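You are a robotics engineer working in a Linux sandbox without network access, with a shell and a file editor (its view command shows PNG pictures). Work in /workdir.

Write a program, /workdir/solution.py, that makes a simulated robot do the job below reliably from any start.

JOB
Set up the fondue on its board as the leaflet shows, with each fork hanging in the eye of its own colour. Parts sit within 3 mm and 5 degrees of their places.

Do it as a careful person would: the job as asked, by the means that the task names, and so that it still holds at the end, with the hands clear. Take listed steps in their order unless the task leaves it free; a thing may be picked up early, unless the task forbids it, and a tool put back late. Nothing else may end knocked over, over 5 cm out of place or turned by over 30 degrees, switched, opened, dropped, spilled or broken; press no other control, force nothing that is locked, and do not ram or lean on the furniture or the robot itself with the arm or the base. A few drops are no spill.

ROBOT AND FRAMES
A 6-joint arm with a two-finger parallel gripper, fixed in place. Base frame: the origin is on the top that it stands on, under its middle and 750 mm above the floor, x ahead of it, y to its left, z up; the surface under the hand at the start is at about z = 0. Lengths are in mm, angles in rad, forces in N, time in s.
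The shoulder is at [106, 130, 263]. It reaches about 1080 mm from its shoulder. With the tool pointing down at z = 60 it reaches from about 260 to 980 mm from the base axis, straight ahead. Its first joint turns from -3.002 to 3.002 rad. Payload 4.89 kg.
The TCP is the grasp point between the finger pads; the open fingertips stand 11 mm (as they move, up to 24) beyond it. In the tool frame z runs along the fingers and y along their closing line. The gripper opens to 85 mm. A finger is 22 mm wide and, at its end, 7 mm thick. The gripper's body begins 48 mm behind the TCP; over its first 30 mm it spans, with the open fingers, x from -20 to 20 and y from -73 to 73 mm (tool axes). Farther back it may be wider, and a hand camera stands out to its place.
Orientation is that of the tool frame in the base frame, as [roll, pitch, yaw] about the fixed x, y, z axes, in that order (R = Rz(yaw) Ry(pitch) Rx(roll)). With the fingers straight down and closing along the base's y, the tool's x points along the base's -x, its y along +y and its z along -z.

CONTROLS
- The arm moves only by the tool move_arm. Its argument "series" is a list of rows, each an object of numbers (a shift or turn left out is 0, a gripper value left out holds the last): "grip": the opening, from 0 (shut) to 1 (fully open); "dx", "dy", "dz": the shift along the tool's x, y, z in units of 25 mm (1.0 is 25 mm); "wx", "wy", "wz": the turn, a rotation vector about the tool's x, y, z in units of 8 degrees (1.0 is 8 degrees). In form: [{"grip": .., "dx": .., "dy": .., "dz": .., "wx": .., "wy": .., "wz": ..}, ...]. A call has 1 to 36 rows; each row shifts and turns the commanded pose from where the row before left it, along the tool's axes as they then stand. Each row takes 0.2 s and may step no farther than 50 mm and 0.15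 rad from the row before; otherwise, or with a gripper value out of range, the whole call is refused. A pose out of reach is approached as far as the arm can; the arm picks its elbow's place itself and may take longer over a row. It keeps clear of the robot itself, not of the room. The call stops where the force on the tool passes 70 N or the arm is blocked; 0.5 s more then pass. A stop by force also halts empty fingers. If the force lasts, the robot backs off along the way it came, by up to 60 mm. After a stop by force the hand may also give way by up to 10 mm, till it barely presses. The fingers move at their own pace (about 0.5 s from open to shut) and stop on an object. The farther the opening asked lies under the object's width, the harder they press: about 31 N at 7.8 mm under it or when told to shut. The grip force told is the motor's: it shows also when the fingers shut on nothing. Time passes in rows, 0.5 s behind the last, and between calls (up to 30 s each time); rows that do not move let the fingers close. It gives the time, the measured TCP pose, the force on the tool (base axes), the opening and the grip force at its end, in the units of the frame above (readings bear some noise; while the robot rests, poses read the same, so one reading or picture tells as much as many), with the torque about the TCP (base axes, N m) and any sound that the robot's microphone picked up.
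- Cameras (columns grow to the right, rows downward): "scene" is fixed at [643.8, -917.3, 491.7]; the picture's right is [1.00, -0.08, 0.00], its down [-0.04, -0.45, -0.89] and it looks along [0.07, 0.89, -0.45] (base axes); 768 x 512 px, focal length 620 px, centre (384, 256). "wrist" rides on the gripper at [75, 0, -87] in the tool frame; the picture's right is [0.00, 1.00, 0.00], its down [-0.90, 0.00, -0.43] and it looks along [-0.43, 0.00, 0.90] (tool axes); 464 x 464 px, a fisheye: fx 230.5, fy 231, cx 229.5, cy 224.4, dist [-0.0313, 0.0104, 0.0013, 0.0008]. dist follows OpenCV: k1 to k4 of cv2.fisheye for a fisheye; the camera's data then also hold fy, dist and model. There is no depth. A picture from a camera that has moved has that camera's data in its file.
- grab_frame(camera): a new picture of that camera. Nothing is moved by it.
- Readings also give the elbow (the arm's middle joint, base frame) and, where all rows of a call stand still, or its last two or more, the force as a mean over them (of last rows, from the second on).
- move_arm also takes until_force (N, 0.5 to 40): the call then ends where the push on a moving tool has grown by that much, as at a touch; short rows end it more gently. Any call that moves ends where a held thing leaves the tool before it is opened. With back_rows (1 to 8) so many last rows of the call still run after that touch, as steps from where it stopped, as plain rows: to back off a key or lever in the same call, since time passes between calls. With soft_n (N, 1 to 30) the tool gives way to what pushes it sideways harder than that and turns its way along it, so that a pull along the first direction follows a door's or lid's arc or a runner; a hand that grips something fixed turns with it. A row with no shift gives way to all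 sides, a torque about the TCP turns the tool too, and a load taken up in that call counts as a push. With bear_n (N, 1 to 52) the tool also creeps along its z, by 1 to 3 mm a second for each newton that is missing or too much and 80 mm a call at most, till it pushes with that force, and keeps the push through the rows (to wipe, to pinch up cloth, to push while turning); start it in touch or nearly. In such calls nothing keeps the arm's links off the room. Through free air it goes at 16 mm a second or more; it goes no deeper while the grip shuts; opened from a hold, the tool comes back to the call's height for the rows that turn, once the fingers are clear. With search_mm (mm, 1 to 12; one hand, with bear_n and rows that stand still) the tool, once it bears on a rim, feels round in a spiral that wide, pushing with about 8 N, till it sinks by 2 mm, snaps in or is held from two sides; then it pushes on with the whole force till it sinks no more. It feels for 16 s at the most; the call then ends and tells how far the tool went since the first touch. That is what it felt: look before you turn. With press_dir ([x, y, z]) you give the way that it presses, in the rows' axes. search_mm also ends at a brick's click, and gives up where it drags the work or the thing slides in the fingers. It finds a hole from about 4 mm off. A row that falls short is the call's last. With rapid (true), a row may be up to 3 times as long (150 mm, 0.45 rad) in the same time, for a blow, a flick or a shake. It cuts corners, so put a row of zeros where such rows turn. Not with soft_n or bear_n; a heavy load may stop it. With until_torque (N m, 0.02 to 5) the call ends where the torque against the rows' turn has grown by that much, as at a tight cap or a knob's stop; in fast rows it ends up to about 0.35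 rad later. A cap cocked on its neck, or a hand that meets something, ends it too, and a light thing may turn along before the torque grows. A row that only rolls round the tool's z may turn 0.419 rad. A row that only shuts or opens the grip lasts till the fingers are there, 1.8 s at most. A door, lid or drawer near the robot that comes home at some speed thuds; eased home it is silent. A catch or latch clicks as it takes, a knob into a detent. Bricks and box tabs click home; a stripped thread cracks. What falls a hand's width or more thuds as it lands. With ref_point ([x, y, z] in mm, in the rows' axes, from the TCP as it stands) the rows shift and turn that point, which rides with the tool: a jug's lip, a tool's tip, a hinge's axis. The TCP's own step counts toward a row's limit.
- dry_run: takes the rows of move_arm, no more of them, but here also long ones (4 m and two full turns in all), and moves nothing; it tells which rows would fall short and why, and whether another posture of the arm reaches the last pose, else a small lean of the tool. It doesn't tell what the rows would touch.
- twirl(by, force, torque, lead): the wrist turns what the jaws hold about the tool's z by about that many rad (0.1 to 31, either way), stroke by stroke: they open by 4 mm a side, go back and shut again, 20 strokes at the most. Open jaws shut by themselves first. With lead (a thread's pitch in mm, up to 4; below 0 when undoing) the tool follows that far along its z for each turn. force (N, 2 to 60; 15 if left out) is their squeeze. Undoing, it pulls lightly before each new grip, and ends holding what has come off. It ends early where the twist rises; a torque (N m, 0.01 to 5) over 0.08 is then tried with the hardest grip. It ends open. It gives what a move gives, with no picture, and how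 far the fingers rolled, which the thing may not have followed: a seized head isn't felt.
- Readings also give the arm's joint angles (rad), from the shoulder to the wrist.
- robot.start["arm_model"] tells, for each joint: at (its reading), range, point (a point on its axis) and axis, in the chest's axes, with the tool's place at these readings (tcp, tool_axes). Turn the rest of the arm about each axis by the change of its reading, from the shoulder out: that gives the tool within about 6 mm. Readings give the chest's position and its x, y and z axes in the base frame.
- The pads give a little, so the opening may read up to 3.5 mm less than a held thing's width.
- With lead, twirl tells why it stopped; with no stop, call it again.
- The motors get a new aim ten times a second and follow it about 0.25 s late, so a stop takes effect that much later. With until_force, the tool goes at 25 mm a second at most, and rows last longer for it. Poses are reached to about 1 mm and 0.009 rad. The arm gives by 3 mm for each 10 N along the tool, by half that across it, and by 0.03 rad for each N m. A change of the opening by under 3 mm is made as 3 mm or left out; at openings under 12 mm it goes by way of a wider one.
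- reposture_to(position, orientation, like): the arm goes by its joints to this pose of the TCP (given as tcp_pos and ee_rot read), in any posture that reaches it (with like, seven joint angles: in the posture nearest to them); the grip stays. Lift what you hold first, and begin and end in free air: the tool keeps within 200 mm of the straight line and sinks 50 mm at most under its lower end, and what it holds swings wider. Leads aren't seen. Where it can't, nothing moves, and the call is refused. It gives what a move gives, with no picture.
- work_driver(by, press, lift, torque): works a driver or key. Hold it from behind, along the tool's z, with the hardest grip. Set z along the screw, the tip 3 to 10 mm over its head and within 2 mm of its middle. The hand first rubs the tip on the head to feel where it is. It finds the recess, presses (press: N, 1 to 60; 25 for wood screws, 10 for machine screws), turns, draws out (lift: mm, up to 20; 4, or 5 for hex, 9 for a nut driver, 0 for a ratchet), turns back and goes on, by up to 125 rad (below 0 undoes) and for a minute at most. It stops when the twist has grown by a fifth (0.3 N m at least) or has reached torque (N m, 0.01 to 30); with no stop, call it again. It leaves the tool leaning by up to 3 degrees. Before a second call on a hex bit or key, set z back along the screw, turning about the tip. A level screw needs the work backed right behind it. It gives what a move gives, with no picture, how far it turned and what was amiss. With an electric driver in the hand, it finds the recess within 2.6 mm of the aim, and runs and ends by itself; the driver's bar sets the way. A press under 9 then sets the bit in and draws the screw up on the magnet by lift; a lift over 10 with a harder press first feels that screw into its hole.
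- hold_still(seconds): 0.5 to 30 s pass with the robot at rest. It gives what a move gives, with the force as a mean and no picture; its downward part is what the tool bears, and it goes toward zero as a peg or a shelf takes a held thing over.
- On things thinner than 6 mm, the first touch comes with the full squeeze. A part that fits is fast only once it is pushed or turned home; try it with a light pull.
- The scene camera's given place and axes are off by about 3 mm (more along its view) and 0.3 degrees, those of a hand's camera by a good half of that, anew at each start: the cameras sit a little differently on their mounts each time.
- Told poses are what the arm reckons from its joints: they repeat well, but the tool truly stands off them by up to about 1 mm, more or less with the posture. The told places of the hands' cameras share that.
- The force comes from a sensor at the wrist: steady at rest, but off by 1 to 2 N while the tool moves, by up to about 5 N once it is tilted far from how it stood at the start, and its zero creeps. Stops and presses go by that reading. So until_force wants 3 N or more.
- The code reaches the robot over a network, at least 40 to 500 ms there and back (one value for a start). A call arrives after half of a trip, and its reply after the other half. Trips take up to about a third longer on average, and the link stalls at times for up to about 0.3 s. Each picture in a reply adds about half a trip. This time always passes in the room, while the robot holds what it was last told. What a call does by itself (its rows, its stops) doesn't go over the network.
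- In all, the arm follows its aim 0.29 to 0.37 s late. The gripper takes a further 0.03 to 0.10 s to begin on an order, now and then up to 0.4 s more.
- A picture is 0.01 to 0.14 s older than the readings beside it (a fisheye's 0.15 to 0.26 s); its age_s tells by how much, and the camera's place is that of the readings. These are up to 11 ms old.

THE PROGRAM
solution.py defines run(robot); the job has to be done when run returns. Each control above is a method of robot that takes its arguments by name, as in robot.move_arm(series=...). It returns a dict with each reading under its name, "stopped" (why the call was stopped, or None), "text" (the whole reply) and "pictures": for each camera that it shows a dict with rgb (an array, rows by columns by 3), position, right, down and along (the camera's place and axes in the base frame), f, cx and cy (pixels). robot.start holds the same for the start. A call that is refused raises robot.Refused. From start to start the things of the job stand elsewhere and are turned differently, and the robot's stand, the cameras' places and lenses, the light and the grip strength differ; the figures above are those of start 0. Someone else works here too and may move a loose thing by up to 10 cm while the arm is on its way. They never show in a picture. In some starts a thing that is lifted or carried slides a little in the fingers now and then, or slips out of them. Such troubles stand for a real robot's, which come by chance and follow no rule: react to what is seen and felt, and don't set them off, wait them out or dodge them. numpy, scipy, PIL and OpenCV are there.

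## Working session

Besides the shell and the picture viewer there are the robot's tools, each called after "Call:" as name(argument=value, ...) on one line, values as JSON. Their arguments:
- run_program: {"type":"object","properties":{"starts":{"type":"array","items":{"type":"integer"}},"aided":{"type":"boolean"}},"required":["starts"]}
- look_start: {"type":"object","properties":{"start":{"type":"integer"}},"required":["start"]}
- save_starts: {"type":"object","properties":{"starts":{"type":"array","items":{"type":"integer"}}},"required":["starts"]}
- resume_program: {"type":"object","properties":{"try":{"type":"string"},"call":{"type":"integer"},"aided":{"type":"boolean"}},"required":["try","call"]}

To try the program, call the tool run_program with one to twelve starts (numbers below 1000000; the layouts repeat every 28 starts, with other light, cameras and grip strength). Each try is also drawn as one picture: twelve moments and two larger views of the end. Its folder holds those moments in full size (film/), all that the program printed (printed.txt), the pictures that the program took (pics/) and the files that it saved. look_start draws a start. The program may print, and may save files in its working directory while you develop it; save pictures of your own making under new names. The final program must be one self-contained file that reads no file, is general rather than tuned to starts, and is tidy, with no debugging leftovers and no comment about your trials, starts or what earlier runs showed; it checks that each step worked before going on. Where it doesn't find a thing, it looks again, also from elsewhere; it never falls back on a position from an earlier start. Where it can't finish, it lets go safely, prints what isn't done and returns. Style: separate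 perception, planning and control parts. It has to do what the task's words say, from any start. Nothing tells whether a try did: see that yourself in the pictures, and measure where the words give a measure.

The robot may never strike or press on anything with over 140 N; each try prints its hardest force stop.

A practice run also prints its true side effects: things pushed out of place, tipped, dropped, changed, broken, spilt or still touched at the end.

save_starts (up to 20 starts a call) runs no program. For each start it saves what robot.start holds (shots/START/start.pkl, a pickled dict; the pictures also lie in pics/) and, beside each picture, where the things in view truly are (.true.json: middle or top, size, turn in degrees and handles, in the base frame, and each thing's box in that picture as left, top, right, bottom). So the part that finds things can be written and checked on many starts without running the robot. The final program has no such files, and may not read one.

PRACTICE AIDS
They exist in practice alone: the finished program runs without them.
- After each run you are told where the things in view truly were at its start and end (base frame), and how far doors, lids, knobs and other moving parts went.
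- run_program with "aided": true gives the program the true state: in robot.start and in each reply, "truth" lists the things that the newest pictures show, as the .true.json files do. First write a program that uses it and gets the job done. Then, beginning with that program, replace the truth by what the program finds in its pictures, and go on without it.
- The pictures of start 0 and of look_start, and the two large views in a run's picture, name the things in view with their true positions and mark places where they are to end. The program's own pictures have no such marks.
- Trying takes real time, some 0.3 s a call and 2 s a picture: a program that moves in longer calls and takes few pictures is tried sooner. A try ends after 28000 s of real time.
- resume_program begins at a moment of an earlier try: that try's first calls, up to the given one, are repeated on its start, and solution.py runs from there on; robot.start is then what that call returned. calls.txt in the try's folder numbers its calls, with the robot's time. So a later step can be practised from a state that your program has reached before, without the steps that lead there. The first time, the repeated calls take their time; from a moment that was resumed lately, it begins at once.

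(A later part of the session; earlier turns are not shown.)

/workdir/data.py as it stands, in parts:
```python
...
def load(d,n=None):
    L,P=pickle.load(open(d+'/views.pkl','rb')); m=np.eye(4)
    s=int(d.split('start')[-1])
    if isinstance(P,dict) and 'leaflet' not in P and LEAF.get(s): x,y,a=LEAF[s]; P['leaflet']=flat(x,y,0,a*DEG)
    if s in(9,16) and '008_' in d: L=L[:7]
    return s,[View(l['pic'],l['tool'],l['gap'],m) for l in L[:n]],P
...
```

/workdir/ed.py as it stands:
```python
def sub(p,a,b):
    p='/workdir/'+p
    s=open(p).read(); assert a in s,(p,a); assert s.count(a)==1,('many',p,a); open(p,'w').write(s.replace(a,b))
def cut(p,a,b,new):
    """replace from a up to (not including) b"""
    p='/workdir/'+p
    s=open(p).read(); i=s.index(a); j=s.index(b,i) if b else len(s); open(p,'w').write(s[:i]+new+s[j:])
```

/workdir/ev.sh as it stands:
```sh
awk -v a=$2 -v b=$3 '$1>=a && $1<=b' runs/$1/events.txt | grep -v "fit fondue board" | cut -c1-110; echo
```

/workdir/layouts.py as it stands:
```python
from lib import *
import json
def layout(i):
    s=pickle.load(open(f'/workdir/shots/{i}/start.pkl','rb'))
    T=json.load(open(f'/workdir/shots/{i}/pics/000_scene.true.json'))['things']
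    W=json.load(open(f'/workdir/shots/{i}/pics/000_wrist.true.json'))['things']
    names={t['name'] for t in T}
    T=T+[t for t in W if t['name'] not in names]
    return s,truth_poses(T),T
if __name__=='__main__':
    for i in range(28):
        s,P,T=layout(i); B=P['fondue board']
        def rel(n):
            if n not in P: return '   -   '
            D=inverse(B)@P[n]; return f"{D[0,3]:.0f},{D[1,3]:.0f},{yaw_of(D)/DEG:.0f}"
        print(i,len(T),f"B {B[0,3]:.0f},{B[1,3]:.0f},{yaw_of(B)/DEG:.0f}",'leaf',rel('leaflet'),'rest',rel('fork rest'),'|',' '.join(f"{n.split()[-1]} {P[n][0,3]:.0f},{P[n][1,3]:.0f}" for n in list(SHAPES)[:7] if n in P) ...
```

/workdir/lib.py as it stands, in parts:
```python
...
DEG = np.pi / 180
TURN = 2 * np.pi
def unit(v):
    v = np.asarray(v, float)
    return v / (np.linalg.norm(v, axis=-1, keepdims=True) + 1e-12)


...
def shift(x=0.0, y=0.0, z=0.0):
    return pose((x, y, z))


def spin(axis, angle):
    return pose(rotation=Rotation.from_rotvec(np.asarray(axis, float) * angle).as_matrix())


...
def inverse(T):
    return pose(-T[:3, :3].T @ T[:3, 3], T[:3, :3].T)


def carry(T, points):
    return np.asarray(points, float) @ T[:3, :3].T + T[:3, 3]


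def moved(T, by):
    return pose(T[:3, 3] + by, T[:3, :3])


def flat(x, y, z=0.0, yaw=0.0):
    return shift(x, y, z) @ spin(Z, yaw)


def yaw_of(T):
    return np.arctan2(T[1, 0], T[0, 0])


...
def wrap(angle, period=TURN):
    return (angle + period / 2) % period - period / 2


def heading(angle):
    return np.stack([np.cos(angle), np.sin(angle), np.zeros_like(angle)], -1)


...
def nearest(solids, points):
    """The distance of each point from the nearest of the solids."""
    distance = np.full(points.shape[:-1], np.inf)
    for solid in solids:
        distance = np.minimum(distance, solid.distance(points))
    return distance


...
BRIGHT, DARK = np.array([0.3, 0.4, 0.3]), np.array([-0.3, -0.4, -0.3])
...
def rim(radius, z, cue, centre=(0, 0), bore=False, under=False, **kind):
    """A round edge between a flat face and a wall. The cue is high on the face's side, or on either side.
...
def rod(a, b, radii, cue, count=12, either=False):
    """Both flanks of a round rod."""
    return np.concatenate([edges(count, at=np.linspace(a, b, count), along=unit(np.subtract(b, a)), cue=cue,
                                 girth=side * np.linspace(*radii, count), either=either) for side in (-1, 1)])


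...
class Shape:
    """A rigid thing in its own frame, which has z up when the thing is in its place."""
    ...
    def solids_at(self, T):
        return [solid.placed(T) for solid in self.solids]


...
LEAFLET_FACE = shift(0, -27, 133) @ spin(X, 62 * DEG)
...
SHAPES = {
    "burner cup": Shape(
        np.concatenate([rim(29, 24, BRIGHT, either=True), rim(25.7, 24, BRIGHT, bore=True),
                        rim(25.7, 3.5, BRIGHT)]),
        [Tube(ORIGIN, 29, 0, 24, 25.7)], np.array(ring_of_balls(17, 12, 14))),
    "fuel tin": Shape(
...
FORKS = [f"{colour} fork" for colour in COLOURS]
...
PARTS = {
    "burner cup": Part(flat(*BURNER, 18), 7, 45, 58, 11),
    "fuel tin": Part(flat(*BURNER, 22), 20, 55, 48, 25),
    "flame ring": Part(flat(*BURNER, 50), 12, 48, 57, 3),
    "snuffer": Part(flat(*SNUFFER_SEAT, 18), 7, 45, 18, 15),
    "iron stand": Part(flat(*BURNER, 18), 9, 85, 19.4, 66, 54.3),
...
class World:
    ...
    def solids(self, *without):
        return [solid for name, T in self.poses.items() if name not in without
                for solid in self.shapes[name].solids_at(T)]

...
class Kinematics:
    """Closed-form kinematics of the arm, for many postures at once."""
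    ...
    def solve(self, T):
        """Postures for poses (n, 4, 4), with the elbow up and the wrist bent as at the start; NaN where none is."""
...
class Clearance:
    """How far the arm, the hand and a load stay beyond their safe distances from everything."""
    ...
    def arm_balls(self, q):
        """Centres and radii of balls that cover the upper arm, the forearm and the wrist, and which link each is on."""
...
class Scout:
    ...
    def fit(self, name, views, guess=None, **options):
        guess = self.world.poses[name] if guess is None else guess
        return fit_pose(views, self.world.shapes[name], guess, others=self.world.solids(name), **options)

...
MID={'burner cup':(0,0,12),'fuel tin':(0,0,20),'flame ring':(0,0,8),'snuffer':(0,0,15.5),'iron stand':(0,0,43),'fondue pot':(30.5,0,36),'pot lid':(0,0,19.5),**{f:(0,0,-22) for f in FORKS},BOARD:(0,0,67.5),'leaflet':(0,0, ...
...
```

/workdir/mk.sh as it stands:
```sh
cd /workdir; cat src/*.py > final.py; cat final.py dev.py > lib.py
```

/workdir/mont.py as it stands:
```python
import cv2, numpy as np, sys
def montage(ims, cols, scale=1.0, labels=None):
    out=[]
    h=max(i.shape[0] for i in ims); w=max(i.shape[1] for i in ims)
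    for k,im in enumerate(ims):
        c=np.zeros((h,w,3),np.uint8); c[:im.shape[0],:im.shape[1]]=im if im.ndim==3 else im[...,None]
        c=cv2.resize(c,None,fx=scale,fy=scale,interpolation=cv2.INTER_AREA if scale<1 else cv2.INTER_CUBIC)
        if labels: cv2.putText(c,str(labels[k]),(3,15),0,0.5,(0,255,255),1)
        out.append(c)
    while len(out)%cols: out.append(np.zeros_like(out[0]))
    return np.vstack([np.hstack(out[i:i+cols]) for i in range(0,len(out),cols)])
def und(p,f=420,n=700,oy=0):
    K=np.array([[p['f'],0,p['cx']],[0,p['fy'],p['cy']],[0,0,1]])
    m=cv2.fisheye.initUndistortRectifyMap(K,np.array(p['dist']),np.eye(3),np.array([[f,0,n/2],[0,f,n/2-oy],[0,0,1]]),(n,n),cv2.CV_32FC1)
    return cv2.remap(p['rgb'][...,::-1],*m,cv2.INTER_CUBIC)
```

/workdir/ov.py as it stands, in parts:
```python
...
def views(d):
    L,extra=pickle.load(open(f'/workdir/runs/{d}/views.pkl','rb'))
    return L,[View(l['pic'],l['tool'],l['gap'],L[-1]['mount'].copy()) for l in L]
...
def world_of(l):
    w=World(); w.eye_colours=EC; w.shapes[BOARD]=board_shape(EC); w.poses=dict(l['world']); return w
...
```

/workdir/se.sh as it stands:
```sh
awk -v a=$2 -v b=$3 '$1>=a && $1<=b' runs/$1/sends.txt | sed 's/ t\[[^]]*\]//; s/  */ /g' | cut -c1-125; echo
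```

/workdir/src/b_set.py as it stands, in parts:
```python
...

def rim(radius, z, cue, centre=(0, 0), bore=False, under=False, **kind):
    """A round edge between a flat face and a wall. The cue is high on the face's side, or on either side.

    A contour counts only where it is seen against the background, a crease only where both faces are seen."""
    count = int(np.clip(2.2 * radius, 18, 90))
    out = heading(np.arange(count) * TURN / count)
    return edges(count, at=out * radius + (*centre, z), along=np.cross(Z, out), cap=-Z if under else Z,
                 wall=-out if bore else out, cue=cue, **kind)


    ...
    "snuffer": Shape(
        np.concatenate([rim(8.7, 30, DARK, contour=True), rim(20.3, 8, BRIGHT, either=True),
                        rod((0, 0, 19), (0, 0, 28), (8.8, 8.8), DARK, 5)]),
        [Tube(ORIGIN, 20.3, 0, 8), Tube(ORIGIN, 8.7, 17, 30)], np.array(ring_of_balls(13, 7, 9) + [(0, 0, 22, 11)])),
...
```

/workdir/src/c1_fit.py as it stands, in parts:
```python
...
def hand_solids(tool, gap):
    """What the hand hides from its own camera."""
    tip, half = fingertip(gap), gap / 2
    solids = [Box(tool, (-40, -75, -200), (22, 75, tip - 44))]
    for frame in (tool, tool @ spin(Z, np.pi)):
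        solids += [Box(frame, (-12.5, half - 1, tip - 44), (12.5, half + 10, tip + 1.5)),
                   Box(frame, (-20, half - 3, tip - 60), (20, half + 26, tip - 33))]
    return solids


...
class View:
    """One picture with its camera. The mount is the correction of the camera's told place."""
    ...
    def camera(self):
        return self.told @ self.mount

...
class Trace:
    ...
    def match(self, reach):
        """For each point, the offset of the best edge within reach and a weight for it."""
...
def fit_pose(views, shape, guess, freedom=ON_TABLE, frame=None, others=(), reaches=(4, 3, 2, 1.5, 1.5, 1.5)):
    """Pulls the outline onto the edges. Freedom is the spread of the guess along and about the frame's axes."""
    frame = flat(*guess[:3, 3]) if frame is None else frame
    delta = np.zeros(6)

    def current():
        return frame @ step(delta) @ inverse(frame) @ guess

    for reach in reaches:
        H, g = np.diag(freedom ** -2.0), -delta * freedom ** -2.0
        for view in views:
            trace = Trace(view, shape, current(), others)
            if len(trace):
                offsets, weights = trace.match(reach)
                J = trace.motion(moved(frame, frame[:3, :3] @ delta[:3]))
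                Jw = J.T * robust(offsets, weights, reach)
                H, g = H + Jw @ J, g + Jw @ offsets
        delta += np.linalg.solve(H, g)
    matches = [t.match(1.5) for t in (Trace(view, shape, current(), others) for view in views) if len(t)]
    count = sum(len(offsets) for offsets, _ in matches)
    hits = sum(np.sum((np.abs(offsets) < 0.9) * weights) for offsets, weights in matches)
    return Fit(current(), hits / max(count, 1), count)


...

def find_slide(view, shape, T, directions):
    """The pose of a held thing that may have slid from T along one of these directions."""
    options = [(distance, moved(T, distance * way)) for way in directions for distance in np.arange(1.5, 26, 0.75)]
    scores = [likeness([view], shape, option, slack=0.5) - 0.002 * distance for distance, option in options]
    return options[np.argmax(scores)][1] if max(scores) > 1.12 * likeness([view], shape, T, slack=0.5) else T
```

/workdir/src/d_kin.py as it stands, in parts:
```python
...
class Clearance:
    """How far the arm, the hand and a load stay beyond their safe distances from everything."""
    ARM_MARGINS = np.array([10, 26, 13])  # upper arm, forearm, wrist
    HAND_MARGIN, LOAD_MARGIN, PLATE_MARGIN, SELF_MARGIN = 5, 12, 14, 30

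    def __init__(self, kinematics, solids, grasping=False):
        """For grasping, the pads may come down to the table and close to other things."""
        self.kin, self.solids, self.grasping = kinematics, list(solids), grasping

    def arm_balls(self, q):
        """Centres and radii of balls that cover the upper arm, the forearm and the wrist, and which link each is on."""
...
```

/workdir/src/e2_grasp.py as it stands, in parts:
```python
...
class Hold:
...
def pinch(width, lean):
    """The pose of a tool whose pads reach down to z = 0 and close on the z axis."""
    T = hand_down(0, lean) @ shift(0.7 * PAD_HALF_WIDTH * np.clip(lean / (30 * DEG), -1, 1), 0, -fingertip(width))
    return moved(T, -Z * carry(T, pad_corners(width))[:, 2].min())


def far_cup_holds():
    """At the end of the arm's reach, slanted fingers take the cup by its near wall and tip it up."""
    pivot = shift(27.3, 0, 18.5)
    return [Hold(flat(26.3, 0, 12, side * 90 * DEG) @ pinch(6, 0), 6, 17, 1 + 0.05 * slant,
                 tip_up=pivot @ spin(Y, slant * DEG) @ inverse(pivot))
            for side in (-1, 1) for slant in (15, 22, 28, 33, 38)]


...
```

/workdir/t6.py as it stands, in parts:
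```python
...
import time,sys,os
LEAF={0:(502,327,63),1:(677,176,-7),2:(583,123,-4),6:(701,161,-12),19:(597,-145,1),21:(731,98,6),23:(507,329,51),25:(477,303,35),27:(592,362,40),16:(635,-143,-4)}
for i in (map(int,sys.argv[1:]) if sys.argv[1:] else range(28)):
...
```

View /workdir/v/a.png

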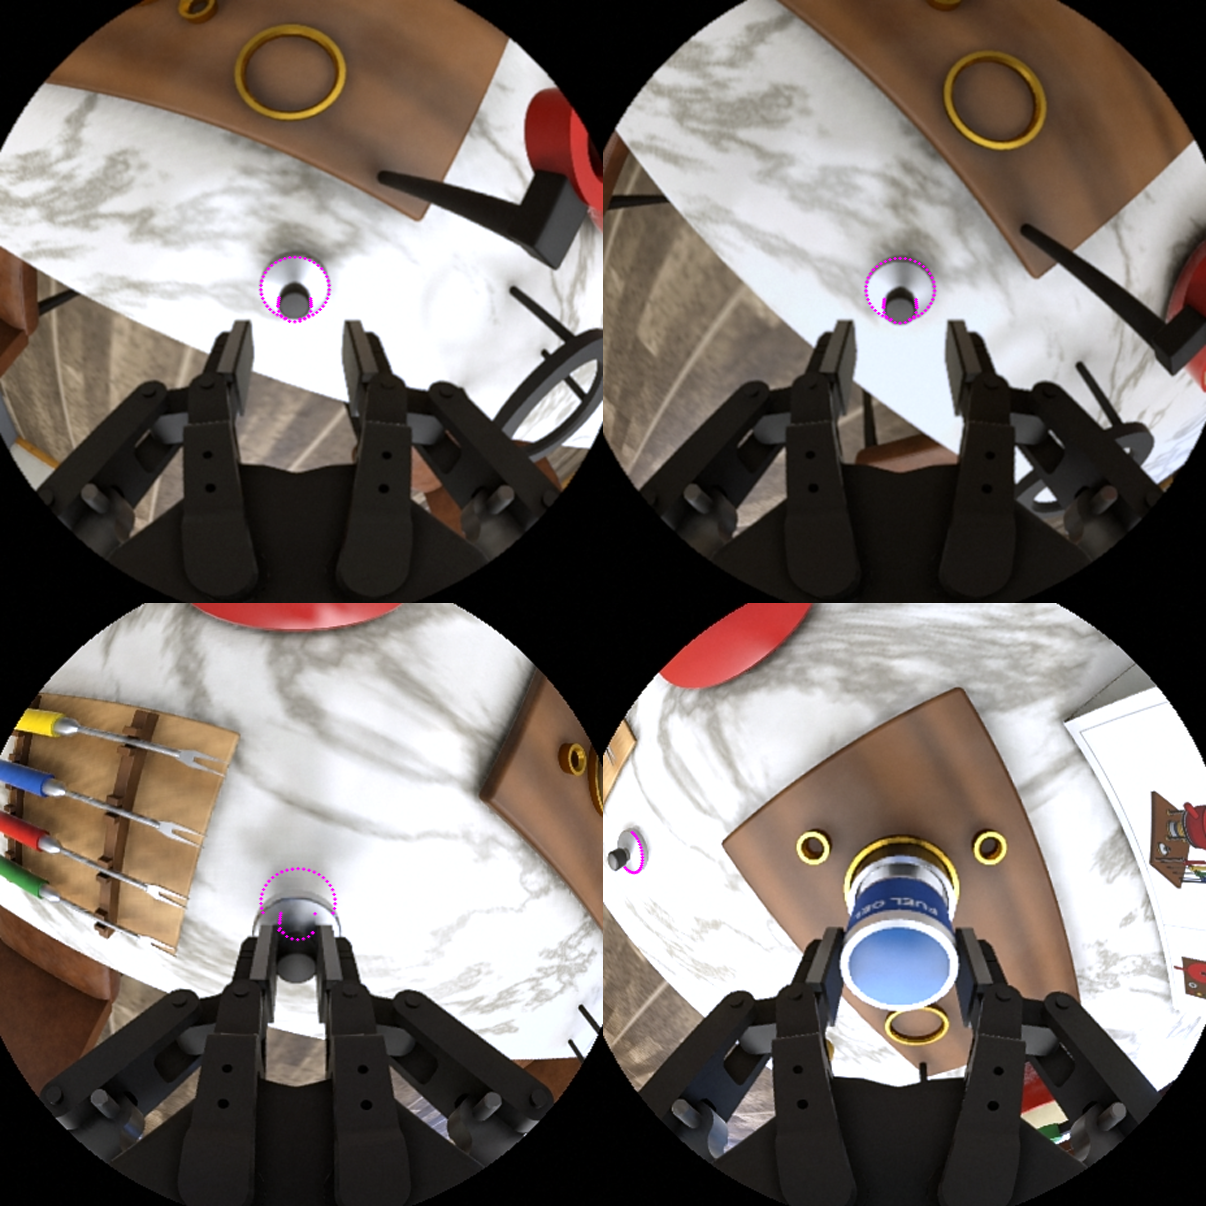

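```bash
cd /workdir; python - <<'E'
from ed import *
sub('src/c1_fit.py','''    delta = np.zeros(6)

    def current''','''    freedom = freedom if shape.symmetry else freedom * (1, 1, 1, 1, 1, 0.001)
    delta = np.zeros(6)

    def current''')
sub('src/c1_fit.py','(22, 75, tip - 44))]','(22, 75, 0.2 * gap - 51))]')
E
sh mk.sh
cat > aims.py <<'E'
from ov import *
import glob,re,os
def collect():
    out=[]
    for f in sorted(glob.glob('runs/01[3-9]_*/events.txt')+glob.glob('runs/0[2-9]*/events.txt')):
        d=f.split('/')[1]; L,_=pickle.load(open(f'runs/{d}/views.pkl','rb'))
        for line in open(f):
            m=re.match(r'(\d+) \S+ approach\s+(.*) cost',line)
            if not m: continue
            i,n=int(m[1]),m[2]
            if i+3>len(L)-1 or not L[i+2]['truth'] or np.linalg.norm((L[i+2]['tool']-L[i+1]['tool'])[:3,3])>60: continue
            w=world_of(L[i+1]); c=[t for t in L[i+2]['truth'] if t['name']==('fondue fork' if n in FORKS else n)]
            if not c: continue
            t=min(c,key=lambda t:np.linalg.norm(np.array(t['centre'])-carry(w.poses[n],MID[n])))
            out.append((d,i,n,L[i+1],L[i+2],t))
    pickle.dump(out,open('aims.pkl','wb'))
def cases(key=''):
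    for d,i,n,a,b,t in pickle.load(open('aims.pkl','rb')):
        if key in n: yield d,i,n,[View(l['pic'],l['tool'],l['gap'],l['mount']) for l in (a,b)],world_of(a),t
def error(n,T,t,tool):
    e=carry(T,MID[n])-np.array(t['centre']); f=unit(-tool[:3,0]*(1,1,0)); 
    yaw=wrap(yaw_of(T)-(t['yaw']*DEG-(90*DEG if n=='fondue pot' else 0)),TURN/SHAPES[n].symmetry)/DEG if SHAPES[n].symmetry else 0
    return np.array([e@f,e@np.cross(Z,f),yaw])
if __name__=='__main__': collect()
E
python aims.py; cat > t23.py <<'E'
from aims import *
import sys
R={}
for d,i,n,V,w,t in cases(*sys.argv[1:]):
    if np.linalg.norm(carry(w.poses[n],MID[n])-t['centre'])>12: continue
    E=[]
    for off in [(0,0),(3,0),(-3,0),(0,3),(0,-3)]:
        f=fit_pose(V,SHAPES[n],moved(w.poses[n],np.r_[off,0]),others=w.solids(n)); E.append((f.merit,error(n,f.pose,t,V[1].tool)))
    best=max(E,key=lambda e:e[0])
    R.setdefault('fork' if n in FORKS else n,[]).append(np.r_[E[0][1],best[1],best[0],max(np.linalg.norm(e[1][:2]) for e in E)])
    if np.linalg.norm(best[1][:2])>2.2: print(d,i,n,best)
for n,r in R.items():
    r=np.array(r); print(n,len(r),'mean',r[:,3:6].mean(0),'sd',r[:,3:6].std(0),'max1 %.1f maxbest %.1f worststart %.1f merit min %.2f'%(np.hypot(*r[:,:2].T).max(),np.hypot(*r[:,3:5].T).max(),r[:,7].max(),r[:,6].min()))
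E
python t23.py
```

```text
016_start57 81 yellow fork (np.float64(0.5897667851353846), array([-2.93, -0.45,  0.09]))
burner cup 34 mean [-0.62 -0.24  0.  ] sd [0.55 0.53 0.  ] max1 4.2 maxbest 2.0 worststart 7.4 merit min 0.57
fuel tin 16 mean [-0.29 -0.05  0.  ] sd [0.69 0.39 0.  ] max1 1.6 maxbest 1.6 worststart 4.8 merit min 0.52
flame ring 16 mean [-0.32  0.18  0.  ] sd [0.52 0.47 0.  ] max1 1.4 maxbest 1.4 worststart 5.8 merit min 0.65
snuffer 18 mean [ 0.12 -0.15  0.  ] sd [0.67 0.45 0.  ] max1 3.9 maxbest 1.6 worststart 3.9 merit min 0.51
iron stand 17 mean [ 0.01  0.1  -0.26] sd [0.48 0.62 0.34] max1 1.6 maxbest 1.6 worststart 1.6 merit min 0.75
fondue pot 16 mean [-0.18  0.22 -0.18] sd [0.36 0.52 0.48] max1 1.1 maxbest 1.1 worststart 2.2 merit min 0.74
pot lid 17 mean [-0.1  -0.19  0.  ] sd [0.58 0.5  0.  ] max1 1.2 maxbest 1.2 worststart 1.2 merit min 0.85
fork 83 mean [-0.12 -0.02 -0.01] sd [0.78 0.7  0.45] max1 9.3 maxbest 3.0 worststart 9.3 merit min 0.42
```

```bash
cd /workdir; cat > t24.py <<'E'
from aims import *
base=[rim(8.7, 30, DARK, contour=True), rim(20.3, 8, BRIGHT, either=True), rod((0, 0, 19), (0, 0, 28), (8.8, 8.8), DARK, 5)]
def dbl(e): return np.concatenate([e,e])
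var={'old':base,
 'foot':base+[rim(8.7,17,DARK,under=True,contour=True)],
 'foot15':base+[rim(8.7,15.5,DARK,under=True,contour=True)],
 'foot18':base+[rim(8.7,18.5,DARK,under=True,contour=True)],
 'knob2':[dbl(base[0]),base[1],base[2],dbl(rim(8.7,17,DARK,under=True,contour=True))],
 'bottom':[dbl(base[0]),base[1],base[2],dbl(rim(8.7,17,DARK,under=True,contour=True)),rim(20.3,0,BRIGHT,under=True,contour=True,either=True)],
 'r21':[dbl(base[0]),rim(20.9, 8, BRIGHT, either=True),base[2],dbl(rim(8.7,17,DARK,under=True,contour=True))],
 'z7':[dbl(base[0]),rim(20.9, 6.5, BRIGHT, either=True),base[2],dbl(rim(8.7,17,DARK,under=True,contour=True))],
}
C=list(cases('snuffer'))
for k,o in var.items():
    sh=Shape(np.concatenate(o),SHAPES['snuffer'].solids,None); r=[]
    for d,i,n,V,w,t in C:
        E=[]
        for off in [(0,0),(3,0),(-3,0),(0,3),(0,-3)]:
            f=fit_pose(V,sh,flat(*(np.array(t['centre'][:2])+off)),others=w.solids(n)); E.append((f.merit,error(n,f.pose,t,V[1].tool)))
        best=max(E,key=lambda e:e[0]); r.append(np.r_[best[1][:2],best[0],max(np.linalg.norm(e[1][:2]) for e in E)])
    r=np.array(r); print(k,'mean',r.mean(0),'sd',r.std(0)[:2],'min merit %.2f worst %.1f'%(r[:,2].min(),r[:,3].max()))
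# cup in hand
for d in ['015_start56','015_start44','015_start55','016_start47','016_start60','016_start63','016_start65']:
    L,V=views(d); first=None
    for i,l in enumerate(L):
        if l['held']=='burner cup' and l['gap']<10:
            first=l['in_hand'] if first is None else first
            T=l['tool']@first; t=[t for t in l['truth'] if t['name']=='burner cup']
            if t and t[0]['tilt']<5 and T[2,3]>40: e=carry(inverse(T),t[0]['centre'])-(0,0,12); out=carry(inverse(T),l['tool'][:3,3]); o=unit(out*(1,1,0)); print(d,i,'toward hold %.1f side %.1f up %.1f'%(e@o,e@np.cross(Z,o),e[2]),t[0]['tilt'],l['gap']); break
E
python t24.py
```

```text
old mean [-0.05 -0.14  0.62  1.81] sd [0.69 0.56] min merit 0.49 worst 3.0
foot mean [ 0.39 -0.12  0.64  1.53] sd [0.67 0.48] min merit 0.54 worst 2.8
foot15 mean [ 0.44 -0.15  0.59  1.67] sd [0.75 0.45] min merit 0.49 worst 2.8
foot18 mean [ 0.19 -0.2   0.65  1.39] sd [0.59 0.52] min merit 0.54 worst 2.8
knob2 mean [ 0.39 -0.17  0.66  1.09] sd [0.58 0.46] min merit 0.56 worst 2.7
bottom mean [-0.01 -0.25  0.6   1.04] sd [0.57 0.54] min merit 0.51 worst 1.9
r21 mean [ 0.59 -0.2   0.59  1.24] sd [0.61 0.45] min merit 0.50 worst 2.0
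z7 mean [ 0.32 -0.09  0.57  1.35] sd [0.86 0.37] min merit 0.50 worst 2.3
015_start56 20 toward hold 0.6 side -0.4 up -2.4 1 5.5
015_start44 18 toward hold 0.8 side -0.5 up -1.7 0 5.9
015_start55 18 toward hold 0.5 side 0.2 up -1.2 1 6.3
016_start63 24 toward hold 1.8 side 0.2 up -8.1 2 5.6
```

```bash
cd /workdir; cat > moved.py <<'E'
from ov import *
import glob,sys
for f in sorted(glob.glob(f'runs/{sys.argv[1]}*/views.pkl')):
    d=f.split('/')[1]; L,_=pickle.load(open(f,'rb')); last={}; held=set()
    for i,l in enumerate(L):
        if l['held']: held.add(l['held'])
        for t in l['truth'] or []:
            n=t['name']; c=np.array(t['centre'])
            if n=='fondue fork': continue
            if n in last and n not in held and np.linalg.norm(c-last[n][1])>6:
                j=last[n][0]; print(d,n,'views',j,i,'by',(c-last[n][1]).round(),'hand dist',[int(np.linalg.norm(L[k]['tool'][:3,3]-last[n][1])) for k in range(j,i+1)][-4:],'held',l['held'],len(l['seated']))
            last[n]=(i,c)
E
python moved.py '01[3-6]'
```

```text
013_start28 leaflet views 16 17 by [-21.   2.   0.] hand dist [260, 259] held None 0
013_start28 leaflet views 27 28 by [16. -2.  0.] hand dist [260, 266] held None 1
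013_start28 fuel tin views 30 31 by [-57. -78.   0.] hand dist [110, 68] held None 1
014_start44 leaflet views 14 18 by [-1.  9.  0.] hand dist [460, 486, 469, 398] held None 0
014_start47 leaflet views 40 41 by [ 3. 23.  0.] hand dist [259, 253] held None 0
014_start55 burner cup views 21 22 by [8. 5. 0.] hand dist [66, 167] held None 0
015_start44 leaflet views 15 18 by [-1.  6.  0.] hand dist [455, 474, 492, 377] held burner cup 0
016_start47 leaflet views 18 19 by [ 3. 23.  0.] hand dist [259, 253] held None 0
016_start47 fondue pot views 20 21 by [-67. -51.   0.] hand dist [497, 132] held None 0
016_start47 leaflet views 34 35 by [  0. -21.   0.] hand dist [261, 266] held None 1
016_start63 fondue board views 8 9 by [56. 23.  0.] hand dist [685, 115] held None 0
016_start64 fondue board views 8 9 by [ 57. -26.   0.] hand dist [451, 112] held None 0
```

```bash
cd /workdir; sh ev.sh 015_start44 12 19 | grep -v "^[0-9]* [0-9]*s fit"; sh se.sh 015_start44 14 18; cat > t25.py <<'E'
from ov import *
from layouts import *
import re
L,V=views('015_start44'); s,P,T=layout(16); kin=Kinematics(s); w=world_of(L[15]); print(w.poses['leaflet'][:3,3],yaw_of(w.poses['leaflet'])/DEG)
for i in range(13,20):
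    print(i,[(t['centre'],t['yaw']) for t in L[i]['truth'] if t['name']=='leaflet'])
sol=SHAPES['leaflet'].solids_at(flat(635,-143,0,-4*DEG)); c=Clearance(kin,sol)
for lab,tool in [('15',L[15]['tool']),('16',L[16]['tool']),('grasp',moved(L[17]['tool'],-30*Z)),('17',L[17]['tool']),('18',L[18]['tool'])]:
    q=kin.solve(tool); C,R,K,_=c.arm_balls(q); d=nearest(sol,C[0])-R; j=d.argmin(); print(lab,q[0],[round(d[K==k].min()) for k in range(3)],j,carry(inverse(w.poses['leaflet']@LEAFLET_FACE),C[0,j]))
E
python t25.py
```

```text
14 103s approach  burner cup cost 4.5 lean 28 w 6 seat
17 115s watch_load burner cup  SLIDE 3.7 err -0.8,-0.1,1.9 tilt 29
18 124s watch_load burner cup  err 0.7,0.9,1.6 tilt 0
18 124s board_is_there fondue board True 0.84/254 err 0.2,0.0,0.9 tilt 0
19 127s watch_load burner cup  err 0.5,1.5,1.3 tilt 0
19 127s board_is_there fondue board True 0.91/217 err 0.2,0.0,0.9 tilt 0

14 102.7 n16 p[ 876.7 -528.4 109.6] off[-0.7 -0.3 0. ] 0.3 f[ 1. -0.6 -0.3] gap 23.3 0.0 
15 105.7 n3 p[ 898.8 -532.8 71.5] off[ 0.2 0.6 -0.1] 0.3 f[ 0.3 -1.7 -0.4] gap 23.3 0.0 
16 110.3 n10 p[ 918. -539.4 34.5] off[0.5 0.1 0. ] 0.2 f[ 0.5 -1.2 0.2] gap 23.3 0.0 
16 111.9 n3 p[ 918.1 -539.5 35. ] off[ 0.1 -0.1 0.5] 0.1 f[ 1.1 -1.3 1.2] gap 5.9 33.3 
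16 113.8 n5 p[ 918. -539.9 64.1] off[-0.1 -0.4 -0.9] 0.1 f[ 0.7 -1.2 -1.3] gap 5.9 33.3 
17 122.6 n27 p[ 394.2 -431.8 102.1] off[ 0.2 1. -0.2] 0.1 f[ 0.4 -0.9 -0.2] gap 5.9 33.6 
18 125.9 n4 p[ 393.5 -432.3 76.2] off[-0.5 0.5 -0.1] 0.1 f[-0.3 -0.6 -0.4] gap 5.9 32.8 

[ 635.13 -140.47   -0.09] -5.35103006034711
13 [([635.0, -143.0, 133.0], -4.0)]
14 [([635.0, -143.0, 133.0], -4.0)]
15 [([635.0, -143.0, 133.0], -4.0)]
16 []
17 []
18 [([634.0, -137.0, 133.0], -5.0)]
19 [([634.0, -137.0, 133.0], -5.0)]
15 [-0.76  1.2   0.73  2.38  1.37  1.17] [76, 217, 238] 4 [-282.97  233.82   68.52]
16 [-0.75  1.33  0.56  2.33  1.37  1.18] [42, 197, 226] 4 [-272.89  199.99   54.18]
grasp [-0.74  1.48  0.34  2.28  1.37  1.19] [5, 172, 212] 5 [-232.43  150.1    58.83]
17 [-0.74  1.43  0.36  2.25  1.37  1.19] [14, 181, 226] 5 [-233.92  165.05   65.51]
18 [-1.16  0.44  2.01  2.45  1.57  0.03] [210, 319, 218] 0 [-438.68  278.49   -1.47]
```

```bash
cd /workdir; python - <<'E'
from ed import *
sub('src/b_set.py','''under=False, **kind):''','''under=False, count=None, **kind):''')
sub('src/b_set.py','''    count = int(np.clip(2.2 * radius, 18, 90))''','''    count = count or int(np.clip(2.2 * radius, 18, 90))''')
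sub('src/b_set.py','''        np.concatenate([rim(8.7, 30, DARK, contour=True), rim(20.3, 8, BRIGHT, either=True),
                        rod((0, 0, 19), (0, 0, 28), (8.8, 8.8), DARK, 5)]),''','''        np.concatenate([rim(8.7, 30, DARK, count=38, contour=True), rim(8.7, 18, DARK, under=True, count=38, contour=True),
                        rod((0, 0, 19), (0, 0, 28), (8.8, 8.8), DARK, 5), rim(20.3, 8, BRIGHT, either=True),
                        rim(20.3, 0, BRIGHT, under=True, contour=True, either=True)]),''')
sub('src/e2_grasp.py','''Hold(flat(26.3, 0, 12, side * 90 * DEG) @ pinch(6, 0), 6, 17, 1 + 0.05 * slant,
                 tip_up=pivot @ spin(Y, slant * DEG) @ inverse(pivot))''','''Hold(flat(25.8, 0, 13.8, side * 90 * DEG) @ pinch(6, 0), 6, 17, 1 + 0.05 * slant,
                 tip_up=pivot @ spin(Y, slant * DEG) @ inverse(pivot) @ shift(0.5, 0, -1.8))''')
sub('src/d_kin.py','np.array([10, 26, 13])','np.array([24, 26, 13])')
cut('src/c1_fit.py','def find_slide',None,'''def best_fit(views, shape, guess, **options):
    """The best of the fits that begin at and round a guess."""
    starts = [guess] + [moved(guess, 3 * way) for way in (X, -X, Y, -Y)]
    return max((fit_pose(views, shape, start, **options) for start in starts), key=lambda fit: fit.merit)
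''')
sub('t6.py','16:(635,-143,-4)}','16:(635,-143,-4),3:(651,122,9),4:(548,366,34),5:(532,48,0),7:(572,342,40),8:(678,112,-2),9:(615,-119,-11)}')
E
sh mk.sh; (N=1 python t6.py 0 1 2 3 4 5 6 7 > o1.txt &  N=1 python t6.py 8 9 16 19 21 23 25 27 > o2.txt; wait); cat o1.txt o2.txt
cat > t26.py <<'E'
from ov import *
import glob
R=[]
for f in sorted(glob.glob('runs/01[56]*/views.pkl')):
    d=f.split('/')[1]; L,_=pickle.load(open(f,'rb'))
    for i,l in enumerate(L):
        if i<15 or i%2 or 'fork rest' not in l['world'] or not l['truth']: continue
        v=View(l['pic'],l['tool'],l['gap'],l['mount']); w=world_of(l)
        if l['held']: w.poses[l['held']]=l['tool']@l['in_hand']
        for n in PARTS:
            if n==l['held'] or n not in w.poses: continue
            dist=np.linalg.norm(w.poses[n][:3,3]-v.camera[:3,3])
            if dist>450: continue
            c=[t for t in l['truth'] if t['name']==('fondue fork' if n in FORKS else n)]
            e=min([np.linalg.norm(np.array(t['centre'])-carry(w.poses[n],MID[n])) for t in c]+[999])
            f=fit_pose([v],SHAPES[n],w.poses[n],np.array([2.5,2.5,.15,.001,.001,.02]),others=w.solids(n),reaches=(3,2,1.5))
            if f.points>40 and e<999:
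                g=fit_pose([v],SHAPES[n],moved(w.poses[n],60*heading(np.random.rand()*7)),np.array([2.5,2.5,.15,.001,.001,.02]),others=w.solids(n),reaches=(3,2,1.5))
                R.append((d,i,n,n in l['seated'],e,f.support,f.points,dist,g.support if g.points>40 else np.nan))
pickle.dump(R,open('sup.pkl','wb'))
for n in PARTS:
  for s in (False,True):
    r=np.array([x[4:] for x in R if x[2]==n and x[3]==s and x[4]<6])
    if len(r): print(n,s,len(r),np.percentile(r[:,1],[0,2,10,50]),'moved',np.nanpercentile(r[:,4],[50,80,95]))
print([(x[0],x[1],x[2],round(x[4]),round(x[5],2)) for x in R if x[4]>6])
E
python t26.py
```

```text
0 LEAF[ 30. -18.] inf 2.9 cup 2.9/28w 13s
1 cup 2.2/32 0s
2 cup 1.4/25 1s
3 cup 0.9/15 1s
4 cup 2.9/28w 0s
5 cup 0.2/0 1s
6 cup 0.9/15 1s
7 cup 4.4/28w 1s
8 cup 0.3/0 1s
9 cup 3.0/33w 0s
16 LEAF[15. -8.] inf 2.9 cup 2.9/28w 4s
19 LEAF[ 30. -18.] inf 2.8 cup 2.8/28w 9s
21 cup 1.3/25 1s
23 LEAF[ 20. -13.] inf 2.8 cup 2.8/22w 9s
25 LEAF[25.  0.] 5.2 3.1 cup 3.1/33w 2s
27 cup 4.9/28w 1s
burner cup False 15 [0.61 0.61 0.62 0.7 ] moved [0.04 0.05 0.08]
burner cup True 163 [0.15 0.18 0.27 0.45] moved [0.06 0.09 0.13]
fuel tin False 31 [0.32 0.37 0.49 0.68] moved [0.04 0.08 0.14]
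fuel tin True 10 [0.07 0.15 0.48 0.6 ] moved [0.06 0.11 0.14]
flame ring False 51 [0.15 0.17 0.61 0.92] moved [0.03 0.05 0.09]
flame ring True 81 [0.13 0.14 0.19 0.62] moved [0.05 0.09 0.14]
snuffer False 64 [0.34 0.41 0.62 0.79] moved [0.05 0.13 0.19]
snuffer True 177 [0.3  0.5  0.64 0.77] moved [0.07 0.13 0.2 ]
iron stand False 27 [0.64 0.65 0.69 0.84] moved [0.03 0.05 0.06]
iron stand True 79 [0.29 0.36 0.46 0.65] moved [0.05 0.1  0.13]
fondue pot False 33 [0.34 0.45 0.56 0.85] moved [0.01 0.03 0.03]
fondue pot True 1 [0.74 0.74 0.74 0.74] moved [nan nan nan]
pot lid False 39 [0.84 0.84 0.86 0.94] moved [0.01 0.02 0.05]
pot lid True 52 [0.04 0.08 0.42 0.53] moved [0.04 0.09 0.11]
red fork False 68 [0.29 0.33 0.42 0.52] moved [0.08 0.16 0.23]
red fork True 71 [0.45 0.47 0.54 0.71] moved [0.07 0.14 0.26]
yellow fork False 86 [0.13 0.19 0.36 0.59] moved [0.09 0.17 0.26]
yellow fork True 45 [0.25 0.33 0.55 0.73] moved [0.09 0.14 0.24]
green fork False 87 [0.18 0.21 0.32 0.53] moved [0.09 0.15 0.24]
green fork True 23 [0.57 0.57 0.58 0.72] moved [0.09 0.19 0.28]
blue fork False 111 [0.14 0.28 0.43 0.62] moved [0.09 0.2  0.27]
[('015_start44', 60, 'pot lid', 88, np.float64(0.02)), ('015_start56', 72, 'red fork', 10, np.float64(0.49)), ('016_start47', 24, 'burner cup', 98, np.float64(0.07)), ('016_start47', 58, 'fondue pot', 85, np.float64(0.04)), ('016_start47', 60, 'fondue pot', 82, np.float64(0.01)), ('016_start47', 66, 'fondue pot', 82, np.float64(0.01)), ('016_start47', 128, 'blue fork', 18, np.float64(0.7)), ('016_start57', 94, 'yellow fork', 15, np.float64(0.28)), ('016_start59', 80, 'pot lid', 30, np.float64(0.15)), ('016_start60', 18, 'burner cup', 45, np.float64(0.04)), ('016_start63', 104, 'blue fork', 12, np.float64(0.58)), ('016_start64', 32, 'fuel tin', 104, np.float64(0.11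)), ('016_start64', 42, 'flame ring', 30, np.float64(0.1)), ('016_start65', 82, 'red fork', 15, np.float64(0.37)), ('016_start65', 92, 'red fork', 16, np.float64(0.4)), ('016_start65', 94, 'red fork', 16, np.float64(0.3)), ('016_start65', 104, 'red fork', 16, np.float64(0.41)), ('016_start65', 114, 'red fork', 15, np.float64(0.47)), ('016_start65', 116, 'red fork', 17, np.float64(0.32)), ('016_start65', 126, 'red fork', 15, np.float64(0.4)), ('016_start65', 136, 'red fork', 10, np.float64(0.45)), ('016_start65', 138, 'red fork', 9, np.float64(0.5))]
numpy/lib/_nanfunctions_impl.py:1406: RuntimeWarning: All-NaN slice encountered
  return _nanquantile_unchecked(
```

```bash
cd /workdir; grep -n "find_slide\|best_fit\|watch_load" src/*.py dev.py | cut -c1-120; sed -n '/^class Scout/,$p' src/f2_scout.py | sed -n 22,48p
```

```text
src/c1_fit.py:245:def best_fit(views, shape, guess, **options):
src/g_job.py:62:        self.watch_load()
src/g_job.py:67:    def watch_load(self):
src/g_job.py:73:        self.world.poses[load.name] = find_slide(view, SHAPES[load.name], view.tool @ load.in_hand, ways
src/g_job.py:92:        self.watch_load()
src/g_job.py:110:                if not self.scout.board_is_there(self.watch_load()):
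dev.py:56:        if fn=='watch_load' and np.abs(ld.in_hand-before).max()>0.01: extra=f' SLIDE {np.linalg.norm((ld.in_ha
dev.py:62:for fn in ('approach','watch_load','lower','recover','move_leaflet'): traced(Job,fn)
    def sweep(self, fan):
        views = [self.view_of(self.pilot.kin.base * (1, 1, 0) + reach * heading(bearing * DEG),
                              440 / np.cos(slant * DEG), turn, [slant]) for reach, bearing, turn, slant in fan]
        return [view for view in views if view]

    # ---- the first survey

    def survey(self):
        arm, world = self.arm, self.world
        world.unseen = [Box(ORIGIN, (200, -1000, 0), (1400, 800, TALLEST))]
        check(arm.line(moved(arm.pose, max(TALLEST + 70 - arm.pose[2, 3], 0) * Z)))
        views = self.sweep(FAN)
        if not all(self.identify(name, views) for name in FINDING_ORDER[:2]):
            views += self.sweep(WIDER_FAN)
            if not all([self.identify(name, views) for name in FINDING_ORDER[:2]]):
                raise Trouble("the board or the leaflet is nowhere to be seen")
        world.unseen = [Box(ORIGIN, (170, -1000, 0), (1400, 800, 100))]
        self.calibrate()
        missing = [name for name in FINDING_ORDER[2:] if not self.identify(name, views)]
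        if missing:
            views += self.sweep(WIDER_FAN)
            for name in missing:
                self.identify(name, views)
        world.place_fork_rest()
        world.outline_table()
        world.unseen = []
```

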